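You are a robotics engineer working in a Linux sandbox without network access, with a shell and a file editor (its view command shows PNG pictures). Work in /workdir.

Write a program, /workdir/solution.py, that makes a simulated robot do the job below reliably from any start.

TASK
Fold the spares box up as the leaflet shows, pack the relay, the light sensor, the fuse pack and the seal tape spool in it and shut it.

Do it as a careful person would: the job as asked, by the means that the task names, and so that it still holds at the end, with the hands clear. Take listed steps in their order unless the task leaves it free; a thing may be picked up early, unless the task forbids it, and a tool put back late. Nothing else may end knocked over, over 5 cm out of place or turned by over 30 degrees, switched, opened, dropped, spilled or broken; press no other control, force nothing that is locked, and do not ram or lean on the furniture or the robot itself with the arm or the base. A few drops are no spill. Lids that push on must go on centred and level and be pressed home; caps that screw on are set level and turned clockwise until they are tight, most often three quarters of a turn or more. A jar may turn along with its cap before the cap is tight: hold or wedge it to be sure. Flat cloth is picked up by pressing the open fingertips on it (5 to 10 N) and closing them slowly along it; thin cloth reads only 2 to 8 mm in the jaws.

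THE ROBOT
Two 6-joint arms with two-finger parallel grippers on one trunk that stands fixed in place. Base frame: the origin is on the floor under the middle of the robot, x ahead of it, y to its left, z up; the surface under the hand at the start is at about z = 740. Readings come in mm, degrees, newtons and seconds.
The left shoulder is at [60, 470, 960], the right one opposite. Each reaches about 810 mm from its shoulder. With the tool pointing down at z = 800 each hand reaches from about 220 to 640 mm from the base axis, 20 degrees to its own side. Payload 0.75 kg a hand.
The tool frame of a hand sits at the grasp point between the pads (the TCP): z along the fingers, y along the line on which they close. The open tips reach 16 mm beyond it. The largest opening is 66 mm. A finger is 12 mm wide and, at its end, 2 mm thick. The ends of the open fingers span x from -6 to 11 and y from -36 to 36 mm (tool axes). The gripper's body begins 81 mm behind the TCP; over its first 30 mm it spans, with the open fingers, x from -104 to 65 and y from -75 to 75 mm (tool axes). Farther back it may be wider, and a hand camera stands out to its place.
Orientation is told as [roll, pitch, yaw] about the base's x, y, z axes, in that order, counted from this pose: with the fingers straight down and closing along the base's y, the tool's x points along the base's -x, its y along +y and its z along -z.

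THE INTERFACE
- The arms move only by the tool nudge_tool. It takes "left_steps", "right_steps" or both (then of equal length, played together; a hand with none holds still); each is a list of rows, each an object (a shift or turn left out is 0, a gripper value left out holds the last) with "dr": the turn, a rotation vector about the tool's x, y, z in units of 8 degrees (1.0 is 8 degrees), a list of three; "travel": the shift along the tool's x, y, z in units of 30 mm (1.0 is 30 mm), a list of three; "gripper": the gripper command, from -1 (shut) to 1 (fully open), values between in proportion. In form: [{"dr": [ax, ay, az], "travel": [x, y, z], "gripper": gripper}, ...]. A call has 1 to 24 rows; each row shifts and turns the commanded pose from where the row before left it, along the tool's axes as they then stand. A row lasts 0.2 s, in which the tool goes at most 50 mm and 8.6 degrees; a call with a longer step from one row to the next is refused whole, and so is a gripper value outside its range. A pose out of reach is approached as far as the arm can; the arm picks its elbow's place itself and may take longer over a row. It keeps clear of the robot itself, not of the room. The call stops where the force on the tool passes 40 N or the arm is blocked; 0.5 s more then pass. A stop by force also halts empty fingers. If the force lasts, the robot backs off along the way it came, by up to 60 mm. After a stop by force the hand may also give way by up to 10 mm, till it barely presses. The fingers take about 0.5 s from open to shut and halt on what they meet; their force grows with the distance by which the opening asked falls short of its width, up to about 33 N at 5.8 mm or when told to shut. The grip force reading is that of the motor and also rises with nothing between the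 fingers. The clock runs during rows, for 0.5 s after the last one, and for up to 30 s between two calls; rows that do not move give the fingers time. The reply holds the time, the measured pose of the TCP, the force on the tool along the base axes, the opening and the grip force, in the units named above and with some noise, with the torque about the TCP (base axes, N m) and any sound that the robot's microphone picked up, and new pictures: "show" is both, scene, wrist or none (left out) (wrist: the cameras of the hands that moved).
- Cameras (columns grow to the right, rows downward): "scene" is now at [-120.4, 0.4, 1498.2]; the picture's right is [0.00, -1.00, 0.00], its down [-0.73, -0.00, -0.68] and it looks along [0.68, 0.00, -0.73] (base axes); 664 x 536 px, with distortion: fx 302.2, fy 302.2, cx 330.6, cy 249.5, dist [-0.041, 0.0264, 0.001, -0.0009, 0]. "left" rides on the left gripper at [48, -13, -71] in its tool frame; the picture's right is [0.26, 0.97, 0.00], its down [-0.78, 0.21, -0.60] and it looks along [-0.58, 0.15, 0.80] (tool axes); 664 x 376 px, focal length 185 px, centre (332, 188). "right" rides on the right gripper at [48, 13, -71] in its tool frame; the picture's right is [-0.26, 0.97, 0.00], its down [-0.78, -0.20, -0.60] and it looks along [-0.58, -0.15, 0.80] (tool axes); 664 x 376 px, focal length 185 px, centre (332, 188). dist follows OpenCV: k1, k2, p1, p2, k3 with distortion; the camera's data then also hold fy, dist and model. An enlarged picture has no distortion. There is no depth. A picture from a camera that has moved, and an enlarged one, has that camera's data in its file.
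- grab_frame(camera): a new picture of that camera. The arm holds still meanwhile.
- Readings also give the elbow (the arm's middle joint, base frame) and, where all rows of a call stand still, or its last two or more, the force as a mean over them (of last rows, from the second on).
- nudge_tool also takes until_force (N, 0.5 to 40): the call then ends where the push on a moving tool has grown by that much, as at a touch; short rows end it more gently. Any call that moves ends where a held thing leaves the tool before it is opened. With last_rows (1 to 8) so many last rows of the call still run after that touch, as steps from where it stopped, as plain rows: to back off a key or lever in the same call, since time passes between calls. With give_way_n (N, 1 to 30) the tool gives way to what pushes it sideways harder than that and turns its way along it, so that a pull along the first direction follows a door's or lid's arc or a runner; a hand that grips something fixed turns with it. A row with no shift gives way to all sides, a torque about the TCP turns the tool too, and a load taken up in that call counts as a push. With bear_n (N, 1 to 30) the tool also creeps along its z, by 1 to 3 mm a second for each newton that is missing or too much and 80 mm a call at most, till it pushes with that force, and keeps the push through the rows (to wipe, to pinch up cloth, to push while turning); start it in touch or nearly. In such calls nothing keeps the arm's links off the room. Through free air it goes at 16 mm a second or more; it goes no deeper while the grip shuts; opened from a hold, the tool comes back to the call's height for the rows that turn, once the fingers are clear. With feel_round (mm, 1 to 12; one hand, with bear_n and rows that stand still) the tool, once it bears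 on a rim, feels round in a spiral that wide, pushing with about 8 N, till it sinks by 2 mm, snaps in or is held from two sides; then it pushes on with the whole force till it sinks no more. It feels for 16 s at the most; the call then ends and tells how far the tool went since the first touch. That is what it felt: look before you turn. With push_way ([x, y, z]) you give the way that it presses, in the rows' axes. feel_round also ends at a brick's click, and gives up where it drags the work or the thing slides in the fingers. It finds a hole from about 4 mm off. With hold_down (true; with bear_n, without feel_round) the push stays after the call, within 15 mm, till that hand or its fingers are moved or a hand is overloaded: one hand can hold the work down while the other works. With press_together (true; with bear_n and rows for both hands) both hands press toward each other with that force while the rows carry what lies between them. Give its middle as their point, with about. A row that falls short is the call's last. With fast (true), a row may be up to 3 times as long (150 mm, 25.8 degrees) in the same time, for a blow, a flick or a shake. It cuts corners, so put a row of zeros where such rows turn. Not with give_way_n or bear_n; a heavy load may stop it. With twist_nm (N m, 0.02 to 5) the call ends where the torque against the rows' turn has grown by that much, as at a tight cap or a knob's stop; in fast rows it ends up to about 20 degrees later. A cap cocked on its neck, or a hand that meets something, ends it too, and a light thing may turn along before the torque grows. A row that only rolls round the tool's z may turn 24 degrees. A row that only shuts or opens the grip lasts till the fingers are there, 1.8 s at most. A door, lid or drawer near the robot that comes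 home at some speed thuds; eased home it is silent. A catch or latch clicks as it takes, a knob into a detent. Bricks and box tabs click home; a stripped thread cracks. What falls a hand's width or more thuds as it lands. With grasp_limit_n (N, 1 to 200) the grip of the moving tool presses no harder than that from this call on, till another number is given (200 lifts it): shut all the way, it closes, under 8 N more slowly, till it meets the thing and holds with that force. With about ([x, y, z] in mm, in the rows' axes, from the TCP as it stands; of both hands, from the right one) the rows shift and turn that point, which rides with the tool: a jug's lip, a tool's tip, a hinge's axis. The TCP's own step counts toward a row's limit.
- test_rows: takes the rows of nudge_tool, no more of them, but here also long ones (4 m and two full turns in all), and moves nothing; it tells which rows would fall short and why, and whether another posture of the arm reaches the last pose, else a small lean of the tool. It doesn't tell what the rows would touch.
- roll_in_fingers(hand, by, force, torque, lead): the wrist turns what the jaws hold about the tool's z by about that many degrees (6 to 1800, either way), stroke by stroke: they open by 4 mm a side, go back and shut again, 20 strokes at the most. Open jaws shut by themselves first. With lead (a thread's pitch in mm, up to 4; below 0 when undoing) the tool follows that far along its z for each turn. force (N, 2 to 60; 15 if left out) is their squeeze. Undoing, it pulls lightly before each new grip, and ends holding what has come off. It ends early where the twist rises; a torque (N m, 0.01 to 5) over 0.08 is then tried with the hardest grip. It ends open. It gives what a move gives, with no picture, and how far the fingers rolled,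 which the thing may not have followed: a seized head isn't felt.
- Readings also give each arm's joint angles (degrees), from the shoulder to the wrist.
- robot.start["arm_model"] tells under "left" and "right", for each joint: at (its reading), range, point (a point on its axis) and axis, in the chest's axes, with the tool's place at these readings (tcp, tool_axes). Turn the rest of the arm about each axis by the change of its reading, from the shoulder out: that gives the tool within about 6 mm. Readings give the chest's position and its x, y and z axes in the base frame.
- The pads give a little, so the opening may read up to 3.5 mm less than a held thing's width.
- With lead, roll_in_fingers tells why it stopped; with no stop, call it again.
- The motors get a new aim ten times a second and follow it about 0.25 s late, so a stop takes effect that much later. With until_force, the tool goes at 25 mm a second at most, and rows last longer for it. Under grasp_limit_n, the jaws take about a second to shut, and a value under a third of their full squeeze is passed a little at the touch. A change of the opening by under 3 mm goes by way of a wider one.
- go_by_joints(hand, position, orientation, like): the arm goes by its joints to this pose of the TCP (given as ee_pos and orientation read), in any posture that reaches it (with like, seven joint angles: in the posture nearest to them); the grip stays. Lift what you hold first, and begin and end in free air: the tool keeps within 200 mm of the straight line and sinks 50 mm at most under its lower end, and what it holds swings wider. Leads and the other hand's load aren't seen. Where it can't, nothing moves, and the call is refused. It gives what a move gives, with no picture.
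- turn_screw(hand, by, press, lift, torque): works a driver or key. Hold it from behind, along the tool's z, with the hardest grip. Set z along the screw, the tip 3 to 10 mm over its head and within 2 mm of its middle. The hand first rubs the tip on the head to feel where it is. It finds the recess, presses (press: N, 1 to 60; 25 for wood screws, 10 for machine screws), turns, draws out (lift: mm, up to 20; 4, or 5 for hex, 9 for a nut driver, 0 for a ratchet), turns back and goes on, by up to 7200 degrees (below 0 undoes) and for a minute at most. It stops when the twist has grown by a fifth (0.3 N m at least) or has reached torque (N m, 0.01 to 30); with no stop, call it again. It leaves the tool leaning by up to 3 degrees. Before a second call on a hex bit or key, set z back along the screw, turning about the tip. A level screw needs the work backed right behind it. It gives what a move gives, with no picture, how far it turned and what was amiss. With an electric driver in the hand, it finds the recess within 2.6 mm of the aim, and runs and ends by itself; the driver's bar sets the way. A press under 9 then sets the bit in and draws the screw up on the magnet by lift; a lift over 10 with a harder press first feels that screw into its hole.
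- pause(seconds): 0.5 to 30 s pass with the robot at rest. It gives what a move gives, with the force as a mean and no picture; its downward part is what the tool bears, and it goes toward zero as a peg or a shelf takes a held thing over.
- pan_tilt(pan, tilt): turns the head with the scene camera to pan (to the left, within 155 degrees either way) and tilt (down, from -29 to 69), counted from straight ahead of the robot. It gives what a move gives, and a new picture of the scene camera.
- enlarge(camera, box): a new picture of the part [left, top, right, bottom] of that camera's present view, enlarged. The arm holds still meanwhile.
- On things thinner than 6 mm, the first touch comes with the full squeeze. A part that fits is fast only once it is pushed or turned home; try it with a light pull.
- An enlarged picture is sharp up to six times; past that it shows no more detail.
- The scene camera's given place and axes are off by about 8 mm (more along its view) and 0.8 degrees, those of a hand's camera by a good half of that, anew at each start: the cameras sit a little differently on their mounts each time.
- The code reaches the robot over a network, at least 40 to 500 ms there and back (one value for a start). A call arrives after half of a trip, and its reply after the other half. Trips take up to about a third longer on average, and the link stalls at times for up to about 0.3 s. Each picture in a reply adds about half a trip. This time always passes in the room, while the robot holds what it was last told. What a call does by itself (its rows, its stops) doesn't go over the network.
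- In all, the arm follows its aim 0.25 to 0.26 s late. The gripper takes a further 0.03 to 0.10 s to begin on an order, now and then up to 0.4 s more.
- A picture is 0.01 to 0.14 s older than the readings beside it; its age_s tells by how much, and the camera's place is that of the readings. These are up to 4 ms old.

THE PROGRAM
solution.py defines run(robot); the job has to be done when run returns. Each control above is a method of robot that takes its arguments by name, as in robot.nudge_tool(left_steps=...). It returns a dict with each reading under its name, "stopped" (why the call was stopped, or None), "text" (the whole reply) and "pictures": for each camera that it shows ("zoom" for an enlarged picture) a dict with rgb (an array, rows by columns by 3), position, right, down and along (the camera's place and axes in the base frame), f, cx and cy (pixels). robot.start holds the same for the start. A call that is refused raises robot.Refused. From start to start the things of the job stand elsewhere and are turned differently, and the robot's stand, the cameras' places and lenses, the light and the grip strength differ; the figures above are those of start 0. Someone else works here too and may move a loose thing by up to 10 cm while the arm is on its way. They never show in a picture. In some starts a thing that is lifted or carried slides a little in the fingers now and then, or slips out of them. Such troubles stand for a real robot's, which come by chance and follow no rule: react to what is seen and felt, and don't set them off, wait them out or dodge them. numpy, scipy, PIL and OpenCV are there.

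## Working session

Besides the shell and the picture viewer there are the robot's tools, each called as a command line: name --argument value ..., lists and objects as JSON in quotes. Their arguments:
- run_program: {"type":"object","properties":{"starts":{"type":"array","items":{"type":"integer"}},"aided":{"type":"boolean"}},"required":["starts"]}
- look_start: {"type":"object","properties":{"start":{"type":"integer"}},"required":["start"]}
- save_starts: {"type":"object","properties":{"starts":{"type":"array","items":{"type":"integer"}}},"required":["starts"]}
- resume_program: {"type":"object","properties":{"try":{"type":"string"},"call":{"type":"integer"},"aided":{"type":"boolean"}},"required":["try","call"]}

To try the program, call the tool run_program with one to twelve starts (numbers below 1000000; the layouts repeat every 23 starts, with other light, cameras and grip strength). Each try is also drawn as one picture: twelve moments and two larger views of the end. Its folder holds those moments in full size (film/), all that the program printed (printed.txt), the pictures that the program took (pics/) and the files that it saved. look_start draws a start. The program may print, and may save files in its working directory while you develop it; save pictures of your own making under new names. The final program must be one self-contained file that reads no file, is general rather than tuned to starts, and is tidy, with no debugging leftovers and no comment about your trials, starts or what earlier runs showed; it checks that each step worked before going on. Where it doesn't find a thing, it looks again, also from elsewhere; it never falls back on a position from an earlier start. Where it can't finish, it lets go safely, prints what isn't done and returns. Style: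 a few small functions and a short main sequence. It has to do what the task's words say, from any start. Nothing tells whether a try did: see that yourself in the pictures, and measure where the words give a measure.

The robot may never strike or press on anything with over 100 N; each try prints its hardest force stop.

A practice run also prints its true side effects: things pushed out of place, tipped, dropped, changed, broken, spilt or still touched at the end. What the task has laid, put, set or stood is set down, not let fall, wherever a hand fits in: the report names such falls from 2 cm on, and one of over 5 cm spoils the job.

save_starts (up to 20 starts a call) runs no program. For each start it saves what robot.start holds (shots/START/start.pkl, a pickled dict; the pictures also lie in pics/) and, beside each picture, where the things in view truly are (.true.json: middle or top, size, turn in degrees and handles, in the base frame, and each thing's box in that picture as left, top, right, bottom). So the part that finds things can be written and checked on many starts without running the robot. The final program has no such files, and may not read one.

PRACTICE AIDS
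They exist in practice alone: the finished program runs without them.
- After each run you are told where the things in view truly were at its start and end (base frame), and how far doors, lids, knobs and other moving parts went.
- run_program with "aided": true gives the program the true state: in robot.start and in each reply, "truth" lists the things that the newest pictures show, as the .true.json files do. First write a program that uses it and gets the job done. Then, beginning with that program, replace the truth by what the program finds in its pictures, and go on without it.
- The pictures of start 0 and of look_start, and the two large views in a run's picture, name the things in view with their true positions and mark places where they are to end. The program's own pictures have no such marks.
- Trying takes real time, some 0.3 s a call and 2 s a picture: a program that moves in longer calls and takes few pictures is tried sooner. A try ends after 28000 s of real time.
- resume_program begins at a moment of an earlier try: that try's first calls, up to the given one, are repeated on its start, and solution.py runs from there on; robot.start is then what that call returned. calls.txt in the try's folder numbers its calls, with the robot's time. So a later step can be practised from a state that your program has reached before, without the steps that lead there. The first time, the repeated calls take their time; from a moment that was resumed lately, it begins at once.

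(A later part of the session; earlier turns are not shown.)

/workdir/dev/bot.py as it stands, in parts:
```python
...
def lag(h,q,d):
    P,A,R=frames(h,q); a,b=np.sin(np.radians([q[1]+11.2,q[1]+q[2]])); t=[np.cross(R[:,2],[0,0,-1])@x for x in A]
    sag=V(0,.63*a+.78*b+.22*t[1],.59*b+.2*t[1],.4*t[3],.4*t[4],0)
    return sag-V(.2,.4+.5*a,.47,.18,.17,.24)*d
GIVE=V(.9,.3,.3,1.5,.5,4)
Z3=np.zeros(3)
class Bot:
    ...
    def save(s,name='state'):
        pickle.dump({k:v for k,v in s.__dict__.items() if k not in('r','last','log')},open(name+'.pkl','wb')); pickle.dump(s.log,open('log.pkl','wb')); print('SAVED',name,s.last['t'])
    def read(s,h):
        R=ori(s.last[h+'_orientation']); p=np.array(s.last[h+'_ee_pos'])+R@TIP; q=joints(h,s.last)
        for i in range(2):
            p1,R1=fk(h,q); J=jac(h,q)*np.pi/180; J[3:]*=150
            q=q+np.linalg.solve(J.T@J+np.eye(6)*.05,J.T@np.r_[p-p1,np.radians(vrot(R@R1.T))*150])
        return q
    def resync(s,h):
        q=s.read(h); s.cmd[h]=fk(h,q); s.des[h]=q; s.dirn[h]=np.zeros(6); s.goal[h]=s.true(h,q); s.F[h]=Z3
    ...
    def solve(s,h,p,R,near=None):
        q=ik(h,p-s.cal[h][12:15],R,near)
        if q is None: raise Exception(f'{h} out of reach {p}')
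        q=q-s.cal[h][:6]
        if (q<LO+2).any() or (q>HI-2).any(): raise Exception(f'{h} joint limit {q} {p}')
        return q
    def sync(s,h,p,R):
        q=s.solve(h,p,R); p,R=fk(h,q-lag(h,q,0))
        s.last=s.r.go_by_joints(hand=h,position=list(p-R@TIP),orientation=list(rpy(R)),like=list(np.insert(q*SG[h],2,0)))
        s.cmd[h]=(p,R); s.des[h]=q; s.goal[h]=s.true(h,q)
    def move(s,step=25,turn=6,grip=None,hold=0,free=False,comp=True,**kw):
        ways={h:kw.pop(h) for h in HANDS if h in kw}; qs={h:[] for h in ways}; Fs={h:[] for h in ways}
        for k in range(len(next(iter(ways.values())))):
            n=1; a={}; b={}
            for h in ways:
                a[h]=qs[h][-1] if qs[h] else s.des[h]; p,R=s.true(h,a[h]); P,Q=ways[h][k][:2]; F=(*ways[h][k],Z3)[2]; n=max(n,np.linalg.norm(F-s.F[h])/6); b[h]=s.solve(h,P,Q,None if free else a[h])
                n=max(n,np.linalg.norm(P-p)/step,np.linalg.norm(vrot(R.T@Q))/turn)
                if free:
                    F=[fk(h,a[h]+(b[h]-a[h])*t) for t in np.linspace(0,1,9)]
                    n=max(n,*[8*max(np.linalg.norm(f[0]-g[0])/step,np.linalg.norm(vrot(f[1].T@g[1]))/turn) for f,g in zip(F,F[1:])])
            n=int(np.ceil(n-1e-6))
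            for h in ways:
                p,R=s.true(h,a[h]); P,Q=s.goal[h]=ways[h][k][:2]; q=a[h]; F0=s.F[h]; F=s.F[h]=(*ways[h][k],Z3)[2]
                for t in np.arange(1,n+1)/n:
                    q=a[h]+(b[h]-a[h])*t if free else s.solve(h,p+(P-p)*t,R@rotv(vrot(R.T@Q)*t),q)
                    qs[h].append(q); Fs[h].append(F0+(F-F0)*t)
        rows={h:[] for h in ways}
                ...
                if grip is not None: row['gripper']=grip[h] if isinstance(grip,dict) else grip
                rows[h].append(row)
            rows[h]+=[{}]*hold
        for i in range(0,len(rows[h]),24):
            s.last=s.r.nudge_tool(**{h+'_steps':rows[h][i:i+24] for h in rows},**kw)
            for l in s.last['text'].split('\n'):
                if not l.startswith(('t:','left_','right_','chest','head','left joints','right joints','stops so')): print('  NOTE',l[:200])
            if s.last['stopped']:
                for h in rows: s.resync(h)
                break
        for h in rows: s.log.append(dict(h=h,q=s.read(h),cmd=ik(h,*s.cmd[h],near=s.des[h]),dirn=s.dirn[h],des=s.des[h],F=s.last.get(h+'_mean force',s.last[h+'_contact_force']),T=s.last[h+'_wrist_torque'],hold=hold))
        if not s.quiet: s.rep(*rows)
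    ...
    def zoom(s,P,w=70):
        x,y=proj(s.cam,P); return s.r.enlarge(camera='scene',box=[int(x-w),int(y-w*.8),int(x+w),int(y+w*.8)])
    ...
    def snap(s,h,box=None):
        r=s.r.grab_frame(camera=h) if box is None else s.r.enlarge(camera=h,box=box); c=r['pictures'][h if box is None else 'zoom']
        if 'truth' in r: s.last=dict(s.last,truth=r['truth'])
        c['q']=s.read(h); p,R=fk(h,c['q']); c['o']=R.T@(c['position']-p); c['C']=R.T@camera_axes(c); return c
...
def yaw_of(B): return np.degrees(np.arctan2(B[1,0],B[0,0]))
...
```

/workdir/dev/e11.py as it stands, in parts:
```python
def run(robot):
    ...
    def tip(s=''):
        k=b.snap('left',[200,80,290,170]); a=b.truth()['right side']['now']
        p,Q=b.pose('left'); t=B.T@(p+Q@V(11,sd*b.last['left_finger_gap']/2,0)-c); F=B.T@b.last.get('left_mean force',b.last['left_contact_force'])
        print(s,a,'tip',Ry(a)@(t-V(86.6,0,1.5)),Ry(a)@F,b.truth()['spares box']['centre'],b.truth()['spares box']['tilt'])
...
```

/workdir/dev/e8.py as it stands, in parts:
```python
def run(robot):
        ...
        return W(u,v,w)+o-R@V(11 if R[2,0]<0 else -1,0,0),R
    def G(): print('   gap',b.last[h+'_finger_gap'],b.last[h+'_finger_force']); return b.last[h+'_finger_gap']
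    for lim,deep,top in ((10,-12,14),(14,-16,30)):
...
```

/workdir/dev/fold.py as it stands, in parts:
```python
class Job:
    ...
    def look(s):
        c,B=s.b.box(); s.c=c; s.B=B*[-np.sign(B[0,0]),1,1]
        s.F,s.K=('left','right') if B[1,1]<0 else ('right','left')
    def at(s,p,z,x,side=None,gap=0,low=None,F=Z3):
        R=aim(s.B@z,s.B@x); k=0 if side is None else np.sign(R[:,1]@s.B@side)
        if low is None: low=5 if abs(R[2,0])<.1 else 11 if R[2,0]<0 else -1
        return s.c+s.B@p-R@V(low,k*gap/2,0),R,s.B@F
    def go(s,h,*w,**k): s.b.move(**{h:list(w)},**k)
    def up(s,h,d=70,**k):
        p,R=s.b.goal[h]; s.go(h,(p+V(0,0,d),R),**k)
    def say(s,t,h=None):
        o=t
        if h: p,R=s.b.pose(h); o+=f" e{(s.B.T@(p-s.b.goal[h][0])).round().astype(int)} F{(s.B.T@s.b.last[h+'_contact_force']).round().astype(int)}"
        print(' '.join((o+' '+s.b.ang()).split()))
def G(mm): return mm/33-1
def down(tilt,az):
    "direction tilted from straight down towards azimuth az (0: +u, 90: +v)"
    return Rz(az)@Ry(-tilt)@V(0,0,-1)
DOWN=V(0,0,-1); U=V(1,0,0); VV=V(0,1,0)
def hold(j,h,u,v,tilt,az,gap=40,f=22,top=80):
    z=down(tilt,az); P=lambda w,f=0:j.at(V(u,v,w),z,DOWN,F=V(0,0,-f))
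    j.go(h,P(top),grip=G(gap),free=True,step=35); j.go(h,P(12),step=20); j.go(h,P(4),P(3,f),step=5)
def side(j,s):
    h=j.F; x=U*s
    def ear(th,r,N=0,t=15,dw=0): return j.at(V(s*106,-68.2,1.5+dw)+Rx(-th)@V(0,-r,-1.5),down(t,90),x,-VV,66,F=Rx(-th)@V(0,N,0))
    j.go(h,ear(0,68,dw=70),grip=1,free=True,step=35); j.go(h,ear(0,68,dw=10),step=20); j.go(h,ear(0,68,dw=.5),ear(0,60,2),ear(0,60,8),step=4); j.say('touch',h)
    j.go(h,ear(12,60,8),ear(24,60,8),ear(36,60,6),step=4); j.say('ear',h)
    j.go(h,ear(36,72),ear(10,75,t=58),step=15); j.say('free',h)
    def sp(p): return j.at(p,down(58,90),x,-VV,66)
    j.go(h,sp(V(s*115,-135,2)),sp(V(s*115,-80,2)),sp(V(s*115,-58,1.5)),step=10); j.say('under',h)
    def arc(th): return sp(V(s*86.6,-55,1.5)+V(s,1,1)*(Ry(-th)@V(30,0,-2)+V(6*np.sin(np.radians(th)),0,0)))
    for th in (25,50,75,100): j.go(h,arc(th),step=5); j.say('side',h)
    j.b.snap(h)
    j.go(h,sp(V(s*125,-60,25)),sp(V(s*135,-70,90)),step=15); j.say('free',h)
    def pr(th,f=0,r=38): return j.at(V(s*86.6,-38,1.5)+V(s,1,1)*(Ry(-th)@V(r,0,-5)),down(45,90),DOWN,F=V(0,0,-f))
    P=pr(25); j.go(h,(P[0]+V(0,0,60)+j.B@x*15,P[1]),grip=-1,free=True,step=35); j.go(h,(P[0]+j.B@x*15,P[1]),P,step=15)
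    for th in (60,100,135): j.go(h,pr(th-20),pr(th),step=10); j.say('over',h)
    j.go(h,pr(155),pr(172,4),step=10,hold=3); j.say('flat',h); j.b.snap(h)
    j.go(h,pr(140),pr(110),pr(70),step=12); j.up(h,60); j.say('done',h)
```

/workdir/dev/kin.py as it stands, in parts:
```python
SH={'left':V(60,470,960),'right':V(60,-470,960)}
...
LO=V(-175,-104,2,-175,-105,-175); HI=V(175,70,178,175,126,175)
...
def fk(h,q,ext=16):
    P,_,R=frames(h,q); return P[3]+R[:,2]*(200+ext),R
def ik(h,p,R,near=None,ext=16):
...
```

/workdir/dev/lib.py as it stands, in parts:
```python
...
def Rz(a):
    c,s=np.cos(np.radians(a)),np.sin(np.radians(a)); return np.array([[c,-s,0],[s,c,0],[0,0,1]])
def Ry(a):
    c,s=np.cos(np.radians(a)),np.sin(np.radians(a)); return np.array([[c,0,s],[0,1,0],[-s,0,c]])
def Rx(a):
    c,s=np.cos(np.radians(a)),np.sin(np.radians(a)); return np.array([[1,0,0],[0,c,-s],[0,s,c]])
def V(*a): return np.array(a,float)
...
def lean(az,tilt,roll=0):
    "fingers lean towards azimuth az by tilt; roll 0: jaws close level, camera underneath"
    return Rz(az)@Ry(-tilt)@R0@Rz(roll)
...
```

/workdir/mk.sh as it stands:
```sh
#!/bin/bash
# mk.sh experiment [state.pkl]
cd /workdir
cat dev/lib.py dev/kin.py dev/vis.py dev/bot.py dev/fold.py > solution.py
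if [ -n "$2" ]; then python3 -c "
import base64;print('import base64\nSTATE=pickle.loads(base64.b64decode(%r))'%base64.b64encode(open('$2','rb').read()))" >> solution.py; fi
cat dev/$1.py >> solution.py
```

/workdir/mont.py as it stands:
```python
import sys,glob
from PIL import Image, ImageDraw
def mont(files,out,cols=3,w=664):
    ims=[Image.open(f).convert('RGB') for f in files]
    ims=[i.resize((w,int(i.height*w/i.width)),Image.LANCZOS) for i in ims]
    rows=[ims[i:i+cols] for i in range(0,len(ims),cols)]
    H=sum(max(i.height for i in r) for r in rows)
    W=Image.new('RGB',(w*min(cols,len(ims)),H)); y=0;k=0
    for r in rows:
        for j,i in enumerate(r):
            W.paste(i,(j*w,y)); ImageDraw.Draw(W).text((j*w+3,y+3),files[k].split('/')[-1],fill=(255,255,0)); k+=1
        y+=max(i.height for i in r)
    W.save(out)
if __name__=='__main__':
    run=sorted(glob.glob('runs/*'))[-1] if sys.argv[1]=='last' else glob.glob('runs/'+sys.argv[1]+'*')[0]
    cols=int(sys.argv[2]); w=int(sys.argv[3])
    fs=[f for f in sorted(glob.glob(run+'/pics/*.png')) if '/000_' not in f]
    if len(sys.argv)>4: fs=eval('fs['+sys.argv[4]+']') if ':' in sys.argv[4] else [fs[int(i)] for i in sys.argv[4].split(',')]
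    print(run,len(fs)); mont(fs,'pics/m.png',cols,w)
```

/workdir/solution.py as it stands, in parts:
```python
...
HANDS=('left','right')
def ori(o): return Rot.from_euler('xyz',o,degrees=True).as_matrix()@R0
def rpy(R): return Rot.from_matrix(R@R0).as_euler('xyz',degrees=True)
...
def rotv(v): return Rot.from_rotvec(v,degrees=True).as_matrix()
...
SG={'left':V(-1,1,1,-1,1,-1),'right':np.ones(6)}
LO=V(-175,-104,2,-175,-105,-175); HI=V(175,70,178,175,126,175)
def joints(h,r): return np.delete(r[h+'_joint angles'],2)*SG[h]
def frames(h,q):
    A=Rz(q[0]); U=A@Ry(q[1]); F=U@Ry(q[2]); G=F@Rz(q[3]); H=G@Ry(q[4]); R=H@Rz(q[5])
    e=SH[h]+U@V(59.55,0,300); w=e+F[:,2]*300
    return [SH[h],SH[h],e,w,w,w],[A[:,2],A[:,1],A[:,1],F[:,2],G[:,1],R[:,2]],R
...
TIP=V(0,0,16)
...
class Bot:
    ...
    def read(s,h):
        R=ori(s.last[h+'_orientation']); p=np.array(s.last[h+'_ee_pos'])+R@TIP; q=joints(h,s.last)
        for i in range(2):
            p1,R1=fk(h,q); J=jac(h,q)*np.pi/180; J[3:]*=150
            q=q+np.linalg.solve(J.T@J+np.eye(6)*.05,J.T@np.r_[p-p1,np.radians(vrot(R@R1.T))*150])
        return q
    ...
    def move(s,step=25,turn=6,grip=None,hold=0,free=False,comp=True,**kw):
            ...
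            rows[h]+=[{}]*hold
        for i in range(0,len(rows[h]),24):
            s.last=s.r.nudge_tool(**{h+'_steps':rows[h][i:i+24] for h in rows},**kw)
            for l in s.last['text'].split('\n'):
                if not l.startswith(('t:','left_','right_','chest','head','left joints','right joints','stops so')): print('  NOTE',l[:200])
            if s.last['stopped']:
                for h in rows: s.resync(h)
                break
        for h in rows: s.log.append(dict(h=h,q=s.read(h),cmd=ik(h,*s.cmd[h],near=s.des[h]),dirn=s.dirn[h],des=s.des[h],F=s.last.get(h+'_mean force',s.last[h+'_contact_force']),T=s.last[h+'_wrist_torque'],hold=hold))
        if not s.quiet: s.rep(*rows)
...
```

resume_program --try "007_start19" --call 36 --aided true

```text
start 19: the program crashed; ended at 131 s after 28 calls; force stops 1, the hardest at 40 N; side effects: kit box is still touched; picture: runs/024_start19/film.png
truly, at the start (base frame, mm): spares box middle [421.0, 35.0, 741.0], turned 173.0 degrees; relay middle [395.0, 363.0, 750.0], turned -28.0 degrees; spares box inside top [421.0, 33.0, 743.0], turned 173.0 degrees; light sensor middle [548.0, 375.0, 749.0], turned -155.0 degrees; fuse pack middle [286.0, -350.0, 749.0], turned 38.0 degrees; seal tape spool middle [447.0, -420.0, 748.0], turned -107.0 degrees; spares box right front ear middle [323.0, 144.0, 741.0], turned to -0.0 degrees (shut 90.0, open 0.0); spares box wall top middle [436.0, 157.0, 741.0], turned to -0.0 degrees (shut 90.0, open 0.0); spares box inner wall middle [439.0, 184.0, 741.0], turned to 0.0 degrees (shut 90.0, open 0.0); spares box front wall middle [433.0, 130.0, 741.0], turned to -0.0 degrees (shut 90.0, open 0.0); spares box right side middle [311.0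, 48.0, 741.0], turned to 0.0 degrees (shut 90.0, open 0.0); spares box left front ear middle [543.0, 118.0, 741.0], turned to -0.0 degrees (shut 90.0, open 0.0); spares box left side middle [531.0, 22.0, 741.0], turned to 0.0 degrees (shut 90.0, open 0.0); spares box right back ear middle [300.0, -47.0, 741.0], turned to 0.0 degrees (shut 90.0, open 0.0); spares box back wall middle [410.0, -60.0, 741.0], turned to -0.0 degrees (shut 90.0, open 0.0); spares box right lid wing middle [299.0, -141.0, 741.0], turned to 0.0 degrees (shut 90.0, open 0.0)
truly, at the end (base frame, mm): spares box middle [413.0, 22.0, 741.0], turned -172.0 degrees; relay middle [395.0, 363.0, 750.0], turned -28.0 degrees; spares box inside top [413.0, 21.0, 743.0], turned -172.0 degrees; light sensor middle [548.0, 375.0, 749.0], turned -155.0 degrees; fuse pack middle [286.0, -350.0, 749.0], turned 38.0 degrees; seal tape spool middle [447.0, -420.0, 748.0], turned -107.0 degrees; spares box left front ear middle [508.0, 135.0, 742.0], turned to 0.0 degrees (shut 90.0, open 0.0); spares box front wall middle [399.0, 117.0, 742.0], turned to 0.0 degrees (shut 90.0, open 0.0); spares box left side middle [522.0, 38.0, 742.0], turned to 0.1 degrees (shut 90.0, open 0.0); spares box back wall middle [427.0, -72.0, 741.0], turned to -0.0 degrees (shut 90.0, open 0.0); spares box wall top middle [395.0, 144.0, 742.0], turned to 0.0 degrees (shut 90.0, open 0.0); spares box right side middle [303.0, 6.0, 741.0], turned to -0.0 degrees (shut 90.0, open 0.0); spares box inner wall middle [391.0, 171.0, 742.0], turned to 0.0 degrees (shut 90.0, open 0.0); spares box left back ear middle [536.0, -56.0, 742.0], turned to 0.1 degrees (shut 90.0, open 0.0); spares box right front ear middle [290.0, 99.0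, 756.0], turned to 30.3 degrees (shut 90.0, open 0.0); spares box right back ear middle [317.0, -88.0, 742.0], turned to 0.1 degrees (shut 90.0, open 0.0)
truly, parts that move: spares box right front ear turns from 90 (shut) to 0 (open) degrees: -0 at the start, -0 to 64.1 on the way, 30.3 at the end; spares box wall top turns from 90 (shut) to 0 (open) degrees: -0 at the start, -0 to -0 on the way, 0 at the end; spares box inner wall turns from 90 (shut) to 0 (open) degrees: 0 at the start, 0 to 0 on the way, 0 at the end; spares box front wall turns from 90 (shut) to 0 (open) degrees: -0 at the start, -0 to -0 on the way, 0 at the end; spares box right side turns from 90 (shut) to 0 (open) degrees: 0 at the start, -0.3 to 0.5 on the way, -0 at the end; spares box left front ear turns from 90 (shut) to 0 (open) degrees: -0 at the start, -0 to -0 on the way, 0 at the end; spares box left side turns from 90 (shut) to 0 (open) degrees: 0 at the start, 0 to 0.1 on the way, 0.1 at the end; spares box right back ear turns from 90 (shut) to 0 (open) degrees: 0 at the start, 0 to 0.1 on the way, 0.1 at the end
touch e[-1 -1 1] F[ 1 -15 5] box [421, 35] 173
ear e[ 8 12 -1] F[-1 0 -2] box [421, 35] 173 rfe:7
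free e[ 1 1 -2] F[-1 0 1] box [421, 35] 173 rfe:7
  NOTE stopped in row 7 (left hand): the force on the tool passed its limit at 40 N (the readings are from after the stop); the commanded pose is now the measured one
under e[0 0 0] F[0 1 0] box [421, 35] 173 rfe:7
side e[-4 -4 5] F[ 1 -1 -1] box [421, 28] -179 rfe:64
side e[-1 -2 5] F[ 1 -1 -2] box [420, 25] -177 rfe:63
side e[-2 -2 7] F[0 0 0] box [417, 20] -173 rfe:32
side e[ 0 -2 6] F[ 2 -1 1] box [417, 20] -173 rfe:32
free e[-1 -3 4] F[ 0 1 -2] box [413, 22] -172 rfe:30
over e[-2 -2 7] F[ 0 0 -1] box [413, 22] -172 rfe:30
over e[-2 -1 6] F[ 1 -1 1] box [413, 22] -172 rfe:30
over e[-1 -2 6] F[ 2 -1 1] box [413, 22] -172 rfe:30
flat e[ 3 -4 -1] F[1 0 2] box [413, 22] -172 rfe:30
done e[-2 -2 7] F[-1 0 -2] box [413, 22] -172 rfe:30
touch e[18 25 10] F[ 2 -1 0] box [413, 22] -172 rfe:30
ear e[15 15 3] F[ 0 1 -1] box [413, 22] -172 rfe:30
Traceback (most recent call last):
  File "solution.py", line 275, in run
    side(j,1); j.look(); side(j,-1); b.zoom(j.c,90); b.save()
                         ~~~~^^^^^^
  File "solution.py", line 258, in side
    j.go(h,ear(36,72),ear(10,75,t=58),step=15); j.say('free',h)
    ~~~~^^^^^^^^^^^^^^^^^^^^^^^^^^^^^^^^^^^^^^
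  File "solution.py", line 238, in go
    def go(s,h,*w,**k): s.b.move(**{h:list(w)},**k)
                        ~~~~~~~~^^^^^^^^^^^^^^^^^^^
  File "solution.py", line 136, in move
    q=a[h]+(b[h]-a[h])*t if free else s.solve(h,p+(P-p)*t,R@rotv(vrot(R.T@Q)*t),q)
                                      ~~~~~~~^^^^^^^^^^^^^^^^^^^^^^^^^^^^^^^^^^^^^
  File "solution.py", line 116, in solve
    if (q<LO+2).any() or (q>HI-2).any(): raise Exception(f'{h} joint limit {q} {p}')
                                         ^^^^^^^^^^^^^^^^^^^^^^^^^^^^^^^^^^^^^^^^^^^
Exception: left joint limit [ -25.4   40.6   88.8  -48.6   43.1 -177.2] [501.2 139.6 786.1]
```

```bash
cd /workdir; sed -n 37,50p runs/024_start19/calls.txt | tr '\n' ';'; cat > dev/e14.py <<'E'
def run(robot):
    b=Bot(robot,STATE); b.quiet=True; b.dyaw=-.4; j=Job(b)
    hold(j,j.K,0,5,42,-80); j.look(); s=1
    h=j.F; x=U*s
    def ear(th,r,N=0,t=15,dw=0): return j.at(V(s*106,-68.2,1.5+dw)+Rx(-th)@V(0,-r,-1.5),down(t,90),x,-VV,66,F=Rx(-th)@V(0,N,0))
    j.go(h,ear(0,68,dw=70),grip=1,free=True,step=35); j.go(h,ear(0,68,dw=10),step=20); j.go(h,ear(0,68,dw=.5),ear(0,60,2),ear(0,60,6),step=4); j.say('touch',h)
    for th in (10,18,22,26,30,34): j.go(h,ear(th,60,6),step=4); j.say(f'ear{th}',h)
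    j.go(h,ear(36,72),ear(10,75,t=58),step=15); j.say('free',h); b.save()
    def sp(p): return j.at(p,down(58,90),x,-VV,66)
    for v,w in ((-135,6),(-135,3),(-125,3),(-115,3),(-100,3),(-85,3),(-70,2),(-60,2)):
        j.go(h,sp(V(s*115,v,w)),step=6); j.say(f'{v} {w}',h)
        if v in(-125,-85,-60): b.snap(h)
    b.zoom(j.c,90)
E
./mk.sh e14 s19.pkl
```

```text
37 78.4 s nudge_tool;38 79.8 s nudge_tool;39 81.7 s nudge_tool;40 84.0 s nudge_tool;41 85.2 s nudge_tool;42 87.3 s nudge_tool;43 90.4 s nudge_tool;44 92.9 s nudge_tool;45 94.8 s nudge_tool;46 98.7 s nudge_tool;47 99.9 s nudge_tool;48 101.3 s nudge_tool;49 102.6 s nudge_tool;50 102.7 s grab_frame;
```

resume_program --try "007_start19" --call 36 --aided true

```text
start 19: the program ran to its end; ended at 107 s after 25 calls; force stops 0; side effects: kit box is still touched; kit box right front ear is still touched; picture: runs/025_start19/film.png
truly, at the start (base frame, mm): spares box middle [421.0, 35.0, 741.0], turned 173.0 degrees; relay middle [395.0, 363.0, 750.0], turned -28.0 degrees; spares box inside top [421.0, 33.0, 743.0], turned 173.0 degrees; light sensor middle [548.0, 375.0, 749.0], turned -155.0 degrees; fuse pack middle [286.0, -350.0, 749.0], turned 38.0 degrees; seal tape spool middle [447.0, -420.0, 748.0], turned -107.0 degrees; spares box right front ear middle [323.0, 144.0, 741.0], turned to -0.0 degrees (shut 90.0, open 0.0); spares box wall top middle [436.0, 157.0, 741.0], turned to -0.0 degrees (shut 90.0, open 0.0); spares box inner wall middle [439.0, 184.0, 741.0], turned to 0.0 degrees (shut 90.0, open 0.0); spares box front wall middle [433.0, 130.0, 741.0], turned to -0.0 degrees (shut 90.0, open 0.0); spares box right side middle [311.0, 48.0, 741.0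], turned to 0.0 degrees (shut 90.0, open 0.0); spares box left front ear middle [543.0, 118.0, 741.0], turned to -0.0 degrees (shut 90.0, open 0.0); spares box left side middle [531.0, 22.0, 741.0], turned to 0.0 degrees (shut 90.0, open 0.0); spares box right back ear middle [300.0, -47.0, 741.0], turned to 0.0 degrees (shut 90.0, open 0.0); spares box back wall middle [410.0, -60.0, 741.0], turned to -0.0 degrees (shut 90.0, open 0.0); spares box right lid wing middle [299.0, -141.0, 741.0], turned to 0.0 degrees (shut 90.0, open 0.0)
truly, at the end (base frame, mm): spares box middle [421.0, 35.0, 741.0], turned 173.0 degrees; relay middle [395.0, 363.0, 750.0], turned -28.0 degrees; spares box inside top [421.0, 34.0, 743.0], turned 173.0 degrees; light sensor middle [548.0, 375.0, 749.0], turned -155.0 degrees; fuse pack middle [286.0, -350.0, 749.0], turned 38.0 degrees; seal tape spool middle [447.0, -420.0, 748.0], turned -107.0 degrees; spares box right front ear middle [324.0, 140.0, 759.0], turned to 31.9 degrees (shut 90.0, open 0.0); spares box right side middle [312.0, 48.0, 743.0], turned to 4.1 degrees (shut 90.0, open 0.0); spares box back wall middle [410.0, -60.0, 741.0], turned to 0.1 degrees (shut 90.0, open 0.0); spares box front wall middle [433.0, 130.0, 742.0], turned to 0.0 degrees (shut 90.0, open 0.0); spares box left side middle [531.0, 22.0, 741.0], turned to 0.1 degrees (shut 90.0, open 0.0); spares box wall top middle [436.0, 158.0, 742.0], turned to -0.0 degrees (shut 90.0, open 0.0); spares box inner wall middle [439.0, 184.0, 742.0], turned to -0.0 degrees (shut 90.0, open 0.0); spares box left back ear middle [520.0, -72.0, 741.0], turned to 0.1 degrees (shut 90.0, open 0.0); spares box right back ear middle [301.0, -46.0, 743.0],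 turned to 0.1 degrees (shut 90.0, open 0.0); spares box left front ear middle [543.0, 119.0, 742.0], turned to -0.0 degrees (shut 90.0, open 0.0)
truly, parts that move: spares box right front ear turns from 90 (shut) to 0 (open) degrees: -0 at the start, -0 to 31.9 on the way, 31.9 at the end; spares box wall top turns from 90 (shut) to 0 (open) degrees: -0 at the start, -0 to -0 on the way, -0 at the end; spares box inner wall turns from 90 (shut) to 0 (open) degrees: 0 at the start, 0 to 0 on the way, -0 at the end; spares box front wall turns from 90 (shut) to 0 (open) degrees: -0 at the start, -0 to -0 on the way, 0 at the end; spares box right side turns from 90 (shut) to 0 (open) degrees: 0 at the start, 0 to 4.1 on the way, 4.1 at the end; spares box left front ear turns from 90 (shut) to 0 (open) degrees: -0 at the start, -0 to -0 on the way, -0 at the end; spares box left side turns from 90 (shut) to 0 (open) degrees: 0 at the start, 0 to 0.1 on the way, 0.1 at the end; spares box right back ear turns from 90 (shut) to 0 (open) degrees: 0 at the start, 0 to 0.1 on the way, 0.1 at the end
touch e[-2 -2 1] F[ 1 -11 5] box [421, 35] 173
ear10 e[-2 -2 -2] F[ 0 -9 -2] box [421, 35] 173 rfe:7
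ear18 e[-2 -2 -1] F[-1 -7 -1] box [421, 35] 173 rfe:16
ear22 e[-2 -2 -1] F[ 0 -7 0] box [421, 35] 173 rfe:20
ear26 e[1 4 0] F[-2 -1 -1] box [421, 35] 173 rfe:5
ear30 e[ 7 11 0] F[-1 -1 -2] box [421, 35] 173 rfe:5
ear34 e[ 6 10 -1] F[ 0 0 -2] box [421, 35] 173 rfe:5
free e[ 2 0 -2] F[0 0 1] box [421, 35] 173 rfe:5
SAVED state 96.7
-135 6 e[ 1 0 -2] F[-1 0 0] box [421, 35] 173 rfe:5
-135 3 e[ 2 0 -1] F[ 3 -4 7] box [421, 35] 173 rfe:5
-125 3 e[-4 -5 -1] F[ 3 -7 8] box [421, 35] 173 rfe:5
-115 3 e[-7 -7 -1] F[ 2 -8 9] box [421, 35] 173 rfe:7
-100 3 e[-3 -1 -1] F[ 1 -3 3] box [421, 35] 173 rfe:15
-85 3 e[-3 -1 -1] F[ 1 -2 3] box [421, 35] 173 rfe:22
-70 2 e[-5 -6 0] F[ 3 -7 6] box [421, 35] 173 rfe:27 rs:2
-60 2 e[ -8 -12 0] F[ 8 -15 13] box [421, 35] 173 rfe:32 rs:4
```

```bash
cd /workdir; python3 mont.py last 2 500 -4:
```

```text
runs/025_start19 4
```

View /workdir/pics/m.png

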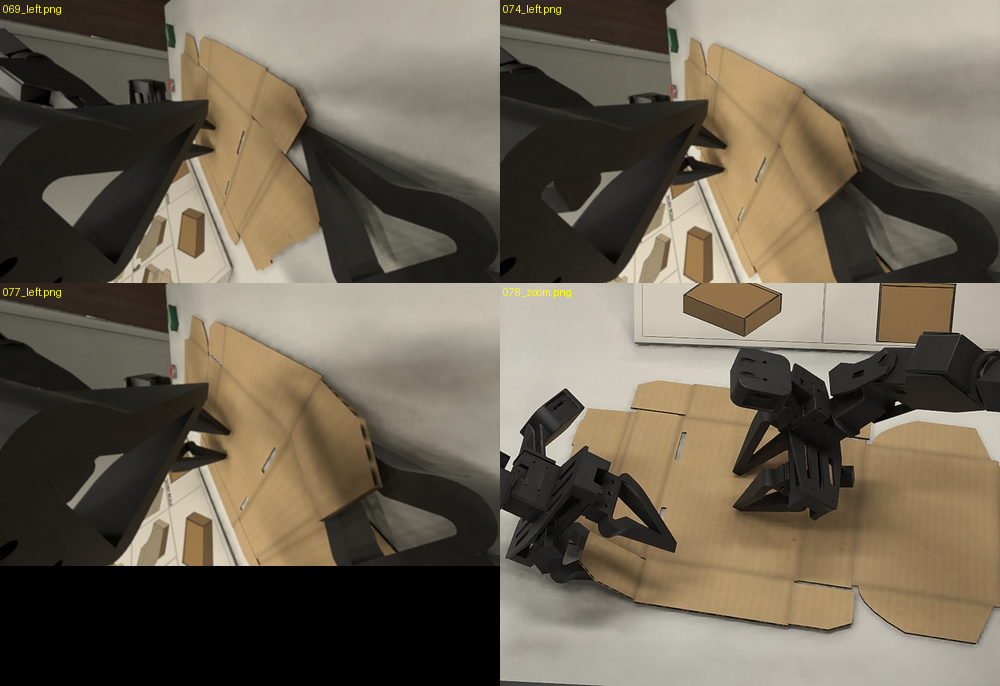

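```bash
cd /workdir; python3 - <<'E'
s=open('dev/bot.py').read()
s=s.replace("""    def sync(s,h,p,R):
        q=s.solve(h,p,R); p,R=fk(h,q-lag(h,q,0))""","""    def sync(s,h,p,R,near=None):
        q=s.solve(h,p,R,near); p,R=fk(h,q-lag(h,q,0)); s.F[h]=Z3; s.dirn[h]=np.zeros(6)""")
s=s.replace("b[h]=s.solve(h,P,Q,None if free else a[h])","b[h]=s.solve(h,P,Q,(None if free is True else free) if free is not False else a[h])")
s=s.replace("                if free:\n","                if free is not False:\n").replace("*t if free else s.solve","*t if free is not False else s.solve")
s=s.replace("""                for h in rows: s.resync(h)
                break""","""                for h in rows: s.resync(h)
                raise Exception('stopped')""")
open('dev/bot.py','w').write(s)
s=open('dev/fold.py').read()
s=s.replace("    def up(s,h","""    def reach(s,h,*ways,rise=80,grip=None):
        "go above the first pose with the wrist turned so that all poses can be reached"
        b=s.b; p,R=ways[0][:2]; top=(p+V(0,0,rise),R); best=None
        for flip in (0,1):
            q=ik(h,*top)
            if flip: q=V(*q[:3],q[3]-180*np.sign(q[3]),-q[4],q[5]-180*np.sign(q[5]))
            Q=[q]
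            for w in ways: Q.append(ik(h,*w[:2],Q[-1]))
            Q=np.array(Q); room=min((Q-LO).min(),(HI-Q).min(),15)-3*flip
            if best is None or room>best[0]: best=room,q
        q=best[1]
        if q[4]*b.des[h][4]<0:
            b.sync(h,*top,q)
            if grip is not None: s.go(h,top,grip=grip)
        else: s.go(h,top,grip=grip,free=q,step=35,turn=8)
    def up(s,h""")
s=s[:s.index('def hold(')]+'''def hold(j,h,u,v,tilt,az,gap=40,f=22,top=80):
    z=down(tilt,az); P=lambda w,f=0:j.at(V(u,v,w),z,DOWN,F=V(0,0,-f))
    j.reach(h,P(3),grip=G(gap),rise=top); j.go(h,P(12),step=20); j.go(h,P(4),P(3,f),step=5)
def side(j,s):
    h=j.F; x=U*s
    def ear(th,r,N=0,t=15,dw=0): return j.at(V(s*110,-68.2,1.5+dw)+Rx(-th)@V(0,-r,-1.5),down(t,90),x,-VV,66,F=Rx(-th)@V(0,N,0))
    def sp(p,t=58): return j.at(p,down(t,90),x,-VV,66)
    def arc(th): return sp(V(s*86.6,-52,1.5)+V(s,1,1)*(Ry(-th)@V(30,0,-2)+V(6*np.sin(np.radians(th)),0,0)))
    j.reach(h,ear(0,68),ear(0,68,t=35),arc(0),arc(100),grip=1); j.go(h,ear(0,68,dw=10),step=20); j.go(h,ear(0,68,dw=1.5),ear(0,60,2,dw=.5),ear(0,60,8,dw=.5),step=4); j.say('touch',h)
    j.go(h,ear(14,60,8),ear(28,60,6),step=6); j.say('ear',h)
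    j.go(h,ear(28,72),ear(8,70,t=30),step=15); j.say('free',h)
    j.go(h,sp(V(s*112,-134,2.5),30),sp(V(s*112,-123,2.5),30),sp(V(s*115,-112,8),45),sp(V(s*118,-90,8)),sp(V(s*120,-52,7)),step=6); j.say('under',h)
    for th in (25,50,75,100): j.go(h,arc(th),step=5); j.say('side',h)
    j.b.snap(h)
    j.go(h,sp(V(s*125,-60,25)),sp(V(s*135,-70,90)),step=15); j.say('free',h)
    def pr(th,f=0,r=38): return j.at(V(s*86.6,-38,1.5)+V(s,1,1)*(Ry(-th)@V(r,0,-5)),down(45,90),DOWN,F=V(0,0,-f))
    P=pr(25); Q=(P[0]+j.B@x*15,P[1]); j.reach(h,Q,pr(172),grip=-1); j.go(h,Q,P,step=15)
    for th in (60,100,135): j.go(h,pr(th-20),pr(th),step=10); j.say('over',h)
    j.go(h,pr(155),pr(172,4),step=10,hold=3); j.say('flat',h); j.b.snap(h)
    j.go(h,pr(140),pr(110),pr(70),step=12); j.up(h,60); j.say('done',h)
'''
open('dev/fold.py','w').write(s)
E
cat > dev/e14.py <<'E'
def run(robot):
    b=Bot(robot,STATE); b.quiet=True; b.dyaw=-.4; j=Job(b)
    hold(j,j.K,0,5,42,-80); j.look()
    side(j,1); j.look(); side(j,-1); b.zoom(j.c,90); b.save()
E
./mk.sh e14 s19.pkl
```

```text
(no output)
```

resume_program --try "007_start19" --call 36 --aided true

```text
start 19: the program crashed; ended at 74 s after 1 calls; force stops 0; side effects: none; picture: runs/026_start19/film.png
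truly, at the start (base frame, mm): spares box middle [421.0, 35.0, 741.0], turned 173.0 degrees; relay middle [395.0, 363.0, 750.0], turned -28.0 degrees; spares box inside top [421.0, 33.0, 743.0], turned 173.0 degrees; light sensor middle [548.0, 375.0, 749.0], turned -155.0 degrees; fuse pack middle [286.0, -350.0, 749.0], turned 38.0 degrees; seal tape spool middle [447.0, -420.0, 748.0], turned -107.0 degrees; spares box right front ear middle [323.0, 144.0, 741.0], turned to -0.0 degrees (shut 90.0, open 0.0); spares box wall top middle [436.0, 157.0, 741.0], turned to -0.0 degrees (shut 90.0, open 0.0); spares box inner wall middle [439.0, 184.0, 741.0], turned to 0.0 degrees (shut 90.0, open 0.0); spares box front wall middle [433.0, 130.0, 741.0], turned to -0.0 degrees (shut 90.0, open 0.0); spares box right side middle [311.0, 48.0, 741.0], turned to 0.0 degrees (shut 90.0, open 0.0); spares box left front ear middle [543.0, 118.0, 741.0], turned to -0.0 degrees (shut 90.0, open 0.0); spares box left side middle [531.0, 22.0, 741.0], turned to 0.0 degrees (shut 90.0, open 0.0); spares box right back ear middle [300.0, -47.0, 741.0], turned to 0.0 degrees (shut 90.0, open 0.0); spares box back wall middle [410.0, -60.0, 741.0], turned to -0.0 degrees (shut 90.0, open 0.0); spares box right lid wing middle [299.0, -141.0, 741.0], turned to 0.0 degrees (shut 90.0, open 0.0)
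truly, at the end (base frame, mm): spares box middle [421.0, 35.0, 741.0], turned 173.0 degrees; relay middle [395.0, 363.0, 750.0], turned -28.0 degrees; spares box inside top [421.0, 33.0, 743.0], turned 173.0 degrees; light sensor middle [548.0, 375.0, 749.0], turned -155.0 degrees; fuse pack middle [286.0, -350.0, 749.0], turned 38.0 degrees; seal tape spool middle [447.0, -420.0, 748.0], turned -107.0 degrees; spares box lid flap middle [389.0, -236.0, 741.0], turned to 0.0 degrees (shut 90.0, open 0.0); spares box right front ear middle [323.0, 144.0, 741.0], turned to -0.0 degrees (shut 90.0, open 0.0); spares box right lid wing middle [299.0, -141.0, 741.0], turned to 0.0 degrees (shut 90.0, open 0.0); spares box inner wall middle [439.0, 184.0, 741.0], turned to 0.0 degrees (shut 90.0, open 0.0); spares box lid middle [399.0, -150.0, 741.0], turned to -0.0 degrees (shut 90.0, open 0.0); spares box wall top middle [436.0, 157.0, 741.0], turned to -0.0 degrees (shut 90.0, open 0.0); spares box front wall middle [433.0, 130.0, 741.0], turned to -0.0 degrees (shut 90.0, open 0.0); spares box left lid wing middle [498.0, -165.0, 741.0], turned to 0.0 degrees (shut 90.0, open 0.0); spares box right side middle [311.0, 48.0, 741.0], turned to 0.0 degrees (shut 90.0, open 0.0); spares box right back ear middle [300.0, -47.0, 741.0], turned to 0.0 degrees (shut 90.0, open 0.0)
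truly, parts that move: spares box right front ear turns from 90 (shut) to 0 (open) degrees: -0 at the start, -0 to -0 on the way, -0 at the end; spares box wall top turns from 90 (shut) to 0 (open) degrees: -0 at the start, -0 to -0 on the way, -0 at the end; spares box inner wall turns from 90 (shut) to 0 (open) degrees: 0 at the start, 0 to 0 on the way, 0 at the end; spares box front wall turns from 90 (shut) to 0 (open) degrees: -0 at the start, -0 to -0 on the way, -0 at the end; spares box right side turns from 90 (shut) to 0 (open) degrees: 0 at the start, 0 to 0 on the way, 0 at the end; spares box left front ear turns from 90 (shut) to 0 (open) degrees: -0 at the start, -0 to -0 on the way, -0 at the end; spares box left side turns from 90 (shut) to 0 (open) degrees: 0 at the start, 0 to 0 on the way, 0 at the end; spares box right back ear turns from 90 (shut) to 0 (open) degrees: 0 at the start, 0 to 0 on the way, 0 at the end
Traceback (most recent call last):
  File "solution.py", line 289, in run
    hold(j,j.K,0,5,42,-80); j.look()
    ~~~~^^^^^^^^^^^^^^^^^^
  File "solution.py", line 267, in hold
    j.reach(h,P(3),grip=G(gap),rise=top); j.go(h,P(12),step=20); j.go(h,P(4),P(3,f),step=5)
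    ~~~~~~~^^^^^^^^^^^^^^^^^^^^^^^^^^^^^
  File "solution.py", line 253, in reach
    else: s.go(h,top,grip=grip,free=q,step=35,turn=8)
          ~~~~^^^^^^^^^^^^^^^^^^^^^^^^^^^^^^^^^^^^^^^
  File "solution.py", line 238, in go
    def go(s,h,*w,**k): s.b.move(**{h:list(w)},**k)
                        ~~~~~~~~^^^^^^^^^^^^^^^^^^^
  File "solution.py", line 148, in move
    s.last=s.r.nudge_tool(**{h+'_steps':rows[h][i:i+24] for h in rows},**kw)
           ~~~~~~~~~~~~~~^^^^^^^^^^^^^^^^^^^^^^^^^^^^^^^^^^^^^^^^^^^^^^^^^^^
Refused: row 1 steps farther than a row can; nothing moved
```

```bash
cd /workdir; sed -i 's/step=35,turn=8/step=35,turn=7/' dev/fold.py; cat > mock.py <<'E'
import sys,pickle,numpy as np,builtins,os
src=open('solution.py').read(); exec(src)
os.makedirs('/tmp/mock',exist_ok=True)
def body(h,q,gap):
    p,R=fk(h,q); g=gap/2; P,_,_=frames(h,q)
    S=[(5,s*(g+1),0,0) for s in(1,-1)]+[(x,s*(g+10),-51,10) for s in(1,-1) for x in(-8,14)]+[(0,y,-112,16) for y in(-59,-30,0,30,59)]+[(-83,0,-116,22),(-50,0,-135,15),(48,-13 if h=='left' else 13,-90,12),(0,0,-150,32),(0,0,-190,30)]
    S=np.array(S,float); C=p+S[:,:3]@R.T
    return np.r_[C,[P[3]+(P[2]-P[3])*t for t in(0,.2,.4)]],np.r_[S[:,3],35,30,30]
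class Fake:
    class Refused(Exception): pass
    def __init__(s,box):
        s.boxp=box; s.cmd={h:STATE['cmd'][h] for h in HANDS}; s.q={h:STATE['des'][h] for h in HANDS}; s.gap={h:66 for h in HANDS}; s.t=0; s.seen=set(); s.start=s.rd()
    def rd(s):
        r=dict(t=s.t,stopped=None,text='t:',pictures={},truth=[dict(name='spares box',centre=[*s.boxp[:2],741],yaw=s.boxp[2],tilt=0)])
        for h in HANDS:
            q=s.q[h]+lag(h,s.q[h],0); p,R=fk(h,q); r.update({h+'_ee_pos':p-R@TIP,h+'_orientation':rpy(R),h+'_joint angles':np.insert(q*SG[h],2,0),h+'_contact_force':np.zeros(3),h+'_wrist_torque':np.zeros(3),h+'_finger_gap':s.gap[h],h+'_finger_force':0})
        return r
    def warn(s,k,t):
        import traceback; st=[f for f in traceback.extract_stack() if f.filename=='<string>' and f.name not in('go','move','reach','up','sync')][-1]
        if (k,st.lineno) not in s.seen: s.seen.add((k,st.lineno)); out('WARN',st.name,st.lineno,k,t,'|',src.split('\n')[st.lineno-1].strip()[:50])
    def check(s):
        Bd={h:body(h,s.q[h],s.gap[h]) for h in HANDS}
        for h in HANDS:
            C,r=Bd[h]; q=s.q[h]
            if (C[2:,2]-r[2:]).min()<744: s.warn(h+' table',((C[2:,2]-r[2:]).min().round(),(C[2:,2]-r[2:]).argmin()+2))
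            m=(C[:,2]-r<835)&(C[:,0]-r<210)
            if m.any(): s.warn(h+' platform',C[m][0])
            if (C[:,0]+r).max()>600: s.warn(h+' far',(C[:,0]+r).max().round())
            if abs(q[4])<8: s.warn(h+' singular',q)
        d=np.linalg.norm(Bd['left'][0][:,None]-Bd['right'][0],axis=2)-Bd['left'][1][:,None]-Bd['right'][1]
        if d.min()<8: s.warn('hands',(d.min().round(),np.unravel_index(d.argmin(),d.shape)))
    def nudge_tool(s,**k):
        rows={h:k[h+'_steps'] for h in HANDS if h+'_steps' in k}
        for i in range(len(next(iter(rows.values())))):
            for h in rows:
                w=rows[h][i]; p,R=s.cmd[h]; tr=V(*w.get('travel',(0,0,0)))*30; dr=V(*w.get('dr',(0,0,0)))*8
                if np.linalg.norm(tr)>50 or np.linalg.norm(dr)>8.6: s.warn('row',(tr,dr))
                Q=R@rotv(dr); s.cmd[h]=(p-R@TIP+R@tr+Q@TIP,Q); q=ik(h,*s.cmd[h],s.q[h])
                if q is None: s.warn('reach',s.cmd[h][0])
                else: s.q[h]=q
                if 'gripper' in w: s.gap[h]=33*(w['gripper']+1)
            s.t+=.2; s.check()
        s.t+=1; return s.rd()
    def go_by_joints(s,hand,position,orientation,like):
        R=ori(orientation); s.cmd[hand]=(V(*position)+R@TIP,R); s.q[hand]=ik(hand,*s.cmd[hand],np.delete(like,2)*SG[hand]); s.t+=4; s.check(); return s.rd()
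    def pause(s,seconds): s.t+=seconds; return s.rd()
out=print
for n in ('snap','zoom','save'): setattr(Bot,n,lambda *a,**k:None)
for box in eval(sys.argv[1]) if len(sys.argv)>1 else [(421,35,173)]:
    builtins.print=lambda *a,**k:None
    f=Fake(box)
    try: run(f); out('ok',box,round(f.t))
    except Exception as e:
        import traceback; out('FAIL',box,repr(e),[(t.name,src.split('\n')[t.lineno-1].strip()[:70]) for t in traceback.extract_tb(e.__traceback__) if t.filename=='<string>' and t.name not in('go','move','up','solve','run')])
E
./mk.sh e14 s19.pkl; python3 mock.py "[(421,35,173),(395,0,180)]"
```

```text
WARN hold 267 right table (np.float64(735.0), np.int64(5)) | j.reach(h,P(3),grip=G(gap),rise=top); j.go(h,P(12)
WARN side 273 right table (np.float64(721.0), np.int64(5)) | j.reach(h,ear(0,68),ear(0,68,t=35),arc(0),arc(100)
WARN side 274 right table (np.float64(721.0), np.int64(5)) | j.go(h,ear(14,60,8),ear(28,60,6),step=6); j.say('e
WARN side 275 right table (np.float64(721.0), np.int64(5)) | j.go(h,ear(28,72),ear(8,70,t=30),step=15); j.say('
WARN side 276 right table (np.float64(721.0), np.int64(5)) | j.go(h,sp(V(s*112,-134,2.5),30),sp(V(s*112,-123,2.
WARN side 277 right table (np.float64(721.0), np.int64(5)) | for th in (25,50,75,100): j.go(h,arc(th),step=5); 
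WARN side 279 right table (np.float64(721.0), np.int64(5)) | j.go(h,sp(V(s*125,-60,25)),sp(V(s*135,-70,90)),ste
WARN side 281 right table (np.float64(721.0), np.int64(5)) | P=pr(25); Q=(P[0]+j.B@x*15,P[1]); j.reach(h,Q,pr(1
WARN side 282 right table (np.float64(721.0), np.int64(5)) | for th in (60,100,135): j.go(h,pr(th-20),pr(th),st
WARN side 283 right table (np.float64(721.0), np.int64(5)) | j.go(h,pr(155),pr(172,4),step=10,hold=3); j.say('f
WARN side 284 right table (np.float64(721.0), np.int64(5)) | j.go(h,pr(140),pr(110),pr(70),step=12); j.up(h,60)
WARN side 273 left far 618.0 | j.reach(h,ear(0,68),ear(0,68,t=35),arc(0),arc(100)
WARN side 274 left far 601.0 | j.go(h,ear(14,60,8),ear(28,60,6),step=6); j.say('e
WARN side 275 left far 619.0 | j.go(h,ear(28,72),ear(8,70,t=30),step=15); j.say('
WARN side 276 left far 624.0 | j.go(h,sp(V(s*112,-134,2.5),30),sp(V(s*112,-123,2.
WARN side 277 left far 624.0 | for th in (25,50,75,100): j.go(h,arc(th),step=5); 
WARN side 279 left far 608.0 | j.go(h,sp(V(s*125,-60,25)),sp(V(s*135,-70,90)),ste
WARN side 281 left far 649.0 | P=pr(25); Q=(P[0]+j.B@x*15,P[1]); j.reach(h,Q,pr(1
FAIL (421, 35, 173) Exception('left joint limit [-27.6  73.1  32.1 -45.4  67.7  86.2] [564.5  42.2 760.8]') [('side', 'P=pr(25); Q=(P[0]+j.B@x*15,P[1]); j.reach(h,Q,pr(172),grip=-1); j.go(h')]
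WARN hold 267 row (array([-66.5, -13.1, -72.2]), array([ 2.5, -6. , -3. ])) | j.reach(h,P(3),grip=G(gap),rise=top); j.go(h,P(12)
WARN hold 267 left far 648.0 | j.reach(h,P(3),grip=G(gap),rise=top); j.go(h,P(12)
WARN hold 267 right table (np.float64(739.0), np.int64(5)) | j.reach(h,P(3),grip=G(gap),rise=top); j.go(h,P(12)
WARN side 273 left far 637.0 | j.reach(h,ear(0,68),ear(0,68,t=35),arc(0),arc(100)
WARN side 273 right table (np.float64(726.0), np.int64(5)) | j.reach(h,ear(0,68),ear(0,68,t=35),arc(0),arc(100)
WARN side 274 right table (np.float64(726.0), np.int64(5)) | j.go(h,ear(14,60,8),ear(28,60,6),step=6); j.say('e
WARN side 275 right table (np.float64(726.0), np.int64(5)) | j.go(h,ear(28,72),ear(8,70,t=30),step=15); j.say('
WARN side 276 right table (np.float64(726.0), np.int64(5)) | j.go(h,sp(V(s*112,-134,2.5),30),sp(V(s*112,-123,2.
WARN side 277 right table (np.float64(726.0), np.int64(5)) | for th in (25,50,75,100): j.go(h,arc(th),step=5); 
WARN side 279 right table (np.float64(726.0), np.int64(5)) | j.go(h,sp(V(s*125,-60,25)),sp(V(s*135,-70,90)),ste
WARN side 281 right table (np.float64(726.0), np.int64(5)) | P=pr(25); Q=(P[0]+j.B@x*15,P[1]); j.reach(h,Q,pr(1
WARN side 281 left platform [201.7  98.9 846.7] | P=pr(25); Q=(P[0]+j.B@x*15,P[1]); j.reach(h,Q,pr(1
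WARN side 282 right table (np.float64(726.0), np.int64(5)) | for th in (60,100,135): j.go(h,pr(th-20),pr(th),st
WARN side 283 right table (np.float64(726.0), np.int64(5)) | j.go(h,pr(155),pr(172,4),step=10,hold=3); j.say('f
WARN side 284 right table (np.float64(726.0), np.int64(5)) | j.go(h,pr(140),pr(110),pr(70),step=12); j.up(h,60)
WARN side 279 left far 601.0 | j.go(h,sp(V(s*125,-60,25)),sp(V(s*135,-70,90)),ste
WARN side 281 left far 612.0 | P=pr(25); Q=(P[0]+j.B@x*15,P[1]); j.reach(h,Q,pr(1
ok (395, 0, 180) 96
```

```bash
cd /workdir; python3 - <<'E'
s=open('mock.py').read()
s=s.replace("os.makedirs('/tmp/mock',exist_ok=True)","GIVE=GIVE*0; lag=lambda *a:np.zeros(6); import copy; S0=copy.deepcopy(STATE); S0['cmd']={h:fk(h,S0['des'][h]) for h in HANDS}\nif 'F' in S0: S0['F']={h:Z3 for h in HANDS}")
s=s.replace("    f=Fake(box)","    STATE=copy.deepcopy(S0); f=Fake(box)")
s=s.replace("if (k,st.lineno) not in s.seen: s.seen.add((k,st.lineno)); out('WARN',st.name,st.lineno,k,t,'|',src.split('\\n')[st.lineno-1].strip()[:50])","if s.lastw.get(k,(-9,))[0]<s.t-1.5: out('WARN',st.name,k,' '.join(str(t).replace('np.float64','').replace('np.int64','').split()),'|',src.split('\\n')[st.lineno-1].strip()[:40])\n        s.lastw[k]=(s.t,)").replace("s.seen=set()","s.lastw={}")
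open('mock.py','w').write(s)
s=open('dev/fold.py').read()
s+='''def shift(j,c1,yaw1,f=7):
    b=j.b; c,B=j.c,j.B; y0=yaw_of(B); dy=(yaw1-y0+180)%360-180; pts={j.F:V(0,-90,3),j.K:V(0,180,3)}
    def at(h,t,w=0,f=0,go=0):
        P=lambda t:c+(c1-c)*t+Rz(dy*t)@B@pts[h]; d=P(t+.01)-P(t); d=d/np.linalg.norm(d); m=P(.5)-SH[h]
        az=np.degrees(np.arctan2(m[1],m[0])); az+=.3*(np.sign(az)*90-az); R=lean(az+dy*(t-.5),25)
        return P(t)+V(0,0,w)-R@V(11,0,0),R,V(0,0,-f)+d*f*.4*go
    def both(*a,**k): b.move(**{h:[at(h,*x) for x in a] for h in HANDS},**k)
    both((0,80),grip=-1,free=True,step=35); both((0,10),step=20); both((0,1),(0,0,f),step=5); j.say('press',j.F); j.say('press',j.K)
    both((0,0,f,1),*[(t,0,f,1) for t in np.linspace(0,1,5)[1:]],(1,0,f),step=8); j.say('drag',j.F); j.say('drag',j.K)
    both((1,2),(1,20),(1,80),step=15)
'''
open('dev/fold.py','w').write(s)
E
cat > dev/e14.py <<'E'
def run(robot):
    b=Bot(robot,STATE); b.quiet=True; b.dyaw=-.4; j=Job(b)
    shift(j,V(395,15,740),180); j.look(); j.say('at')
    hold(j,j.K,0,5,42,-80); j.look(); b.save('held')
    side(j,1); j.look(); side(j,-1); b.zoom(j.c,90); b.save()
E
./mk.sh e14 s19.pkl; python3 mock.py "[(395,15,180)]"
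```

```text
WARN side left platform [200.3 119. 842.4] | P=pr(25); Q=(P[0]+j.B@x*15,P[1]); j.reac
WARN side left far 610.0 | P=pr(25); Q=(P[0]+j.B@x*15,P[1]); j.reac
ok (395, 15, 180) 107
```

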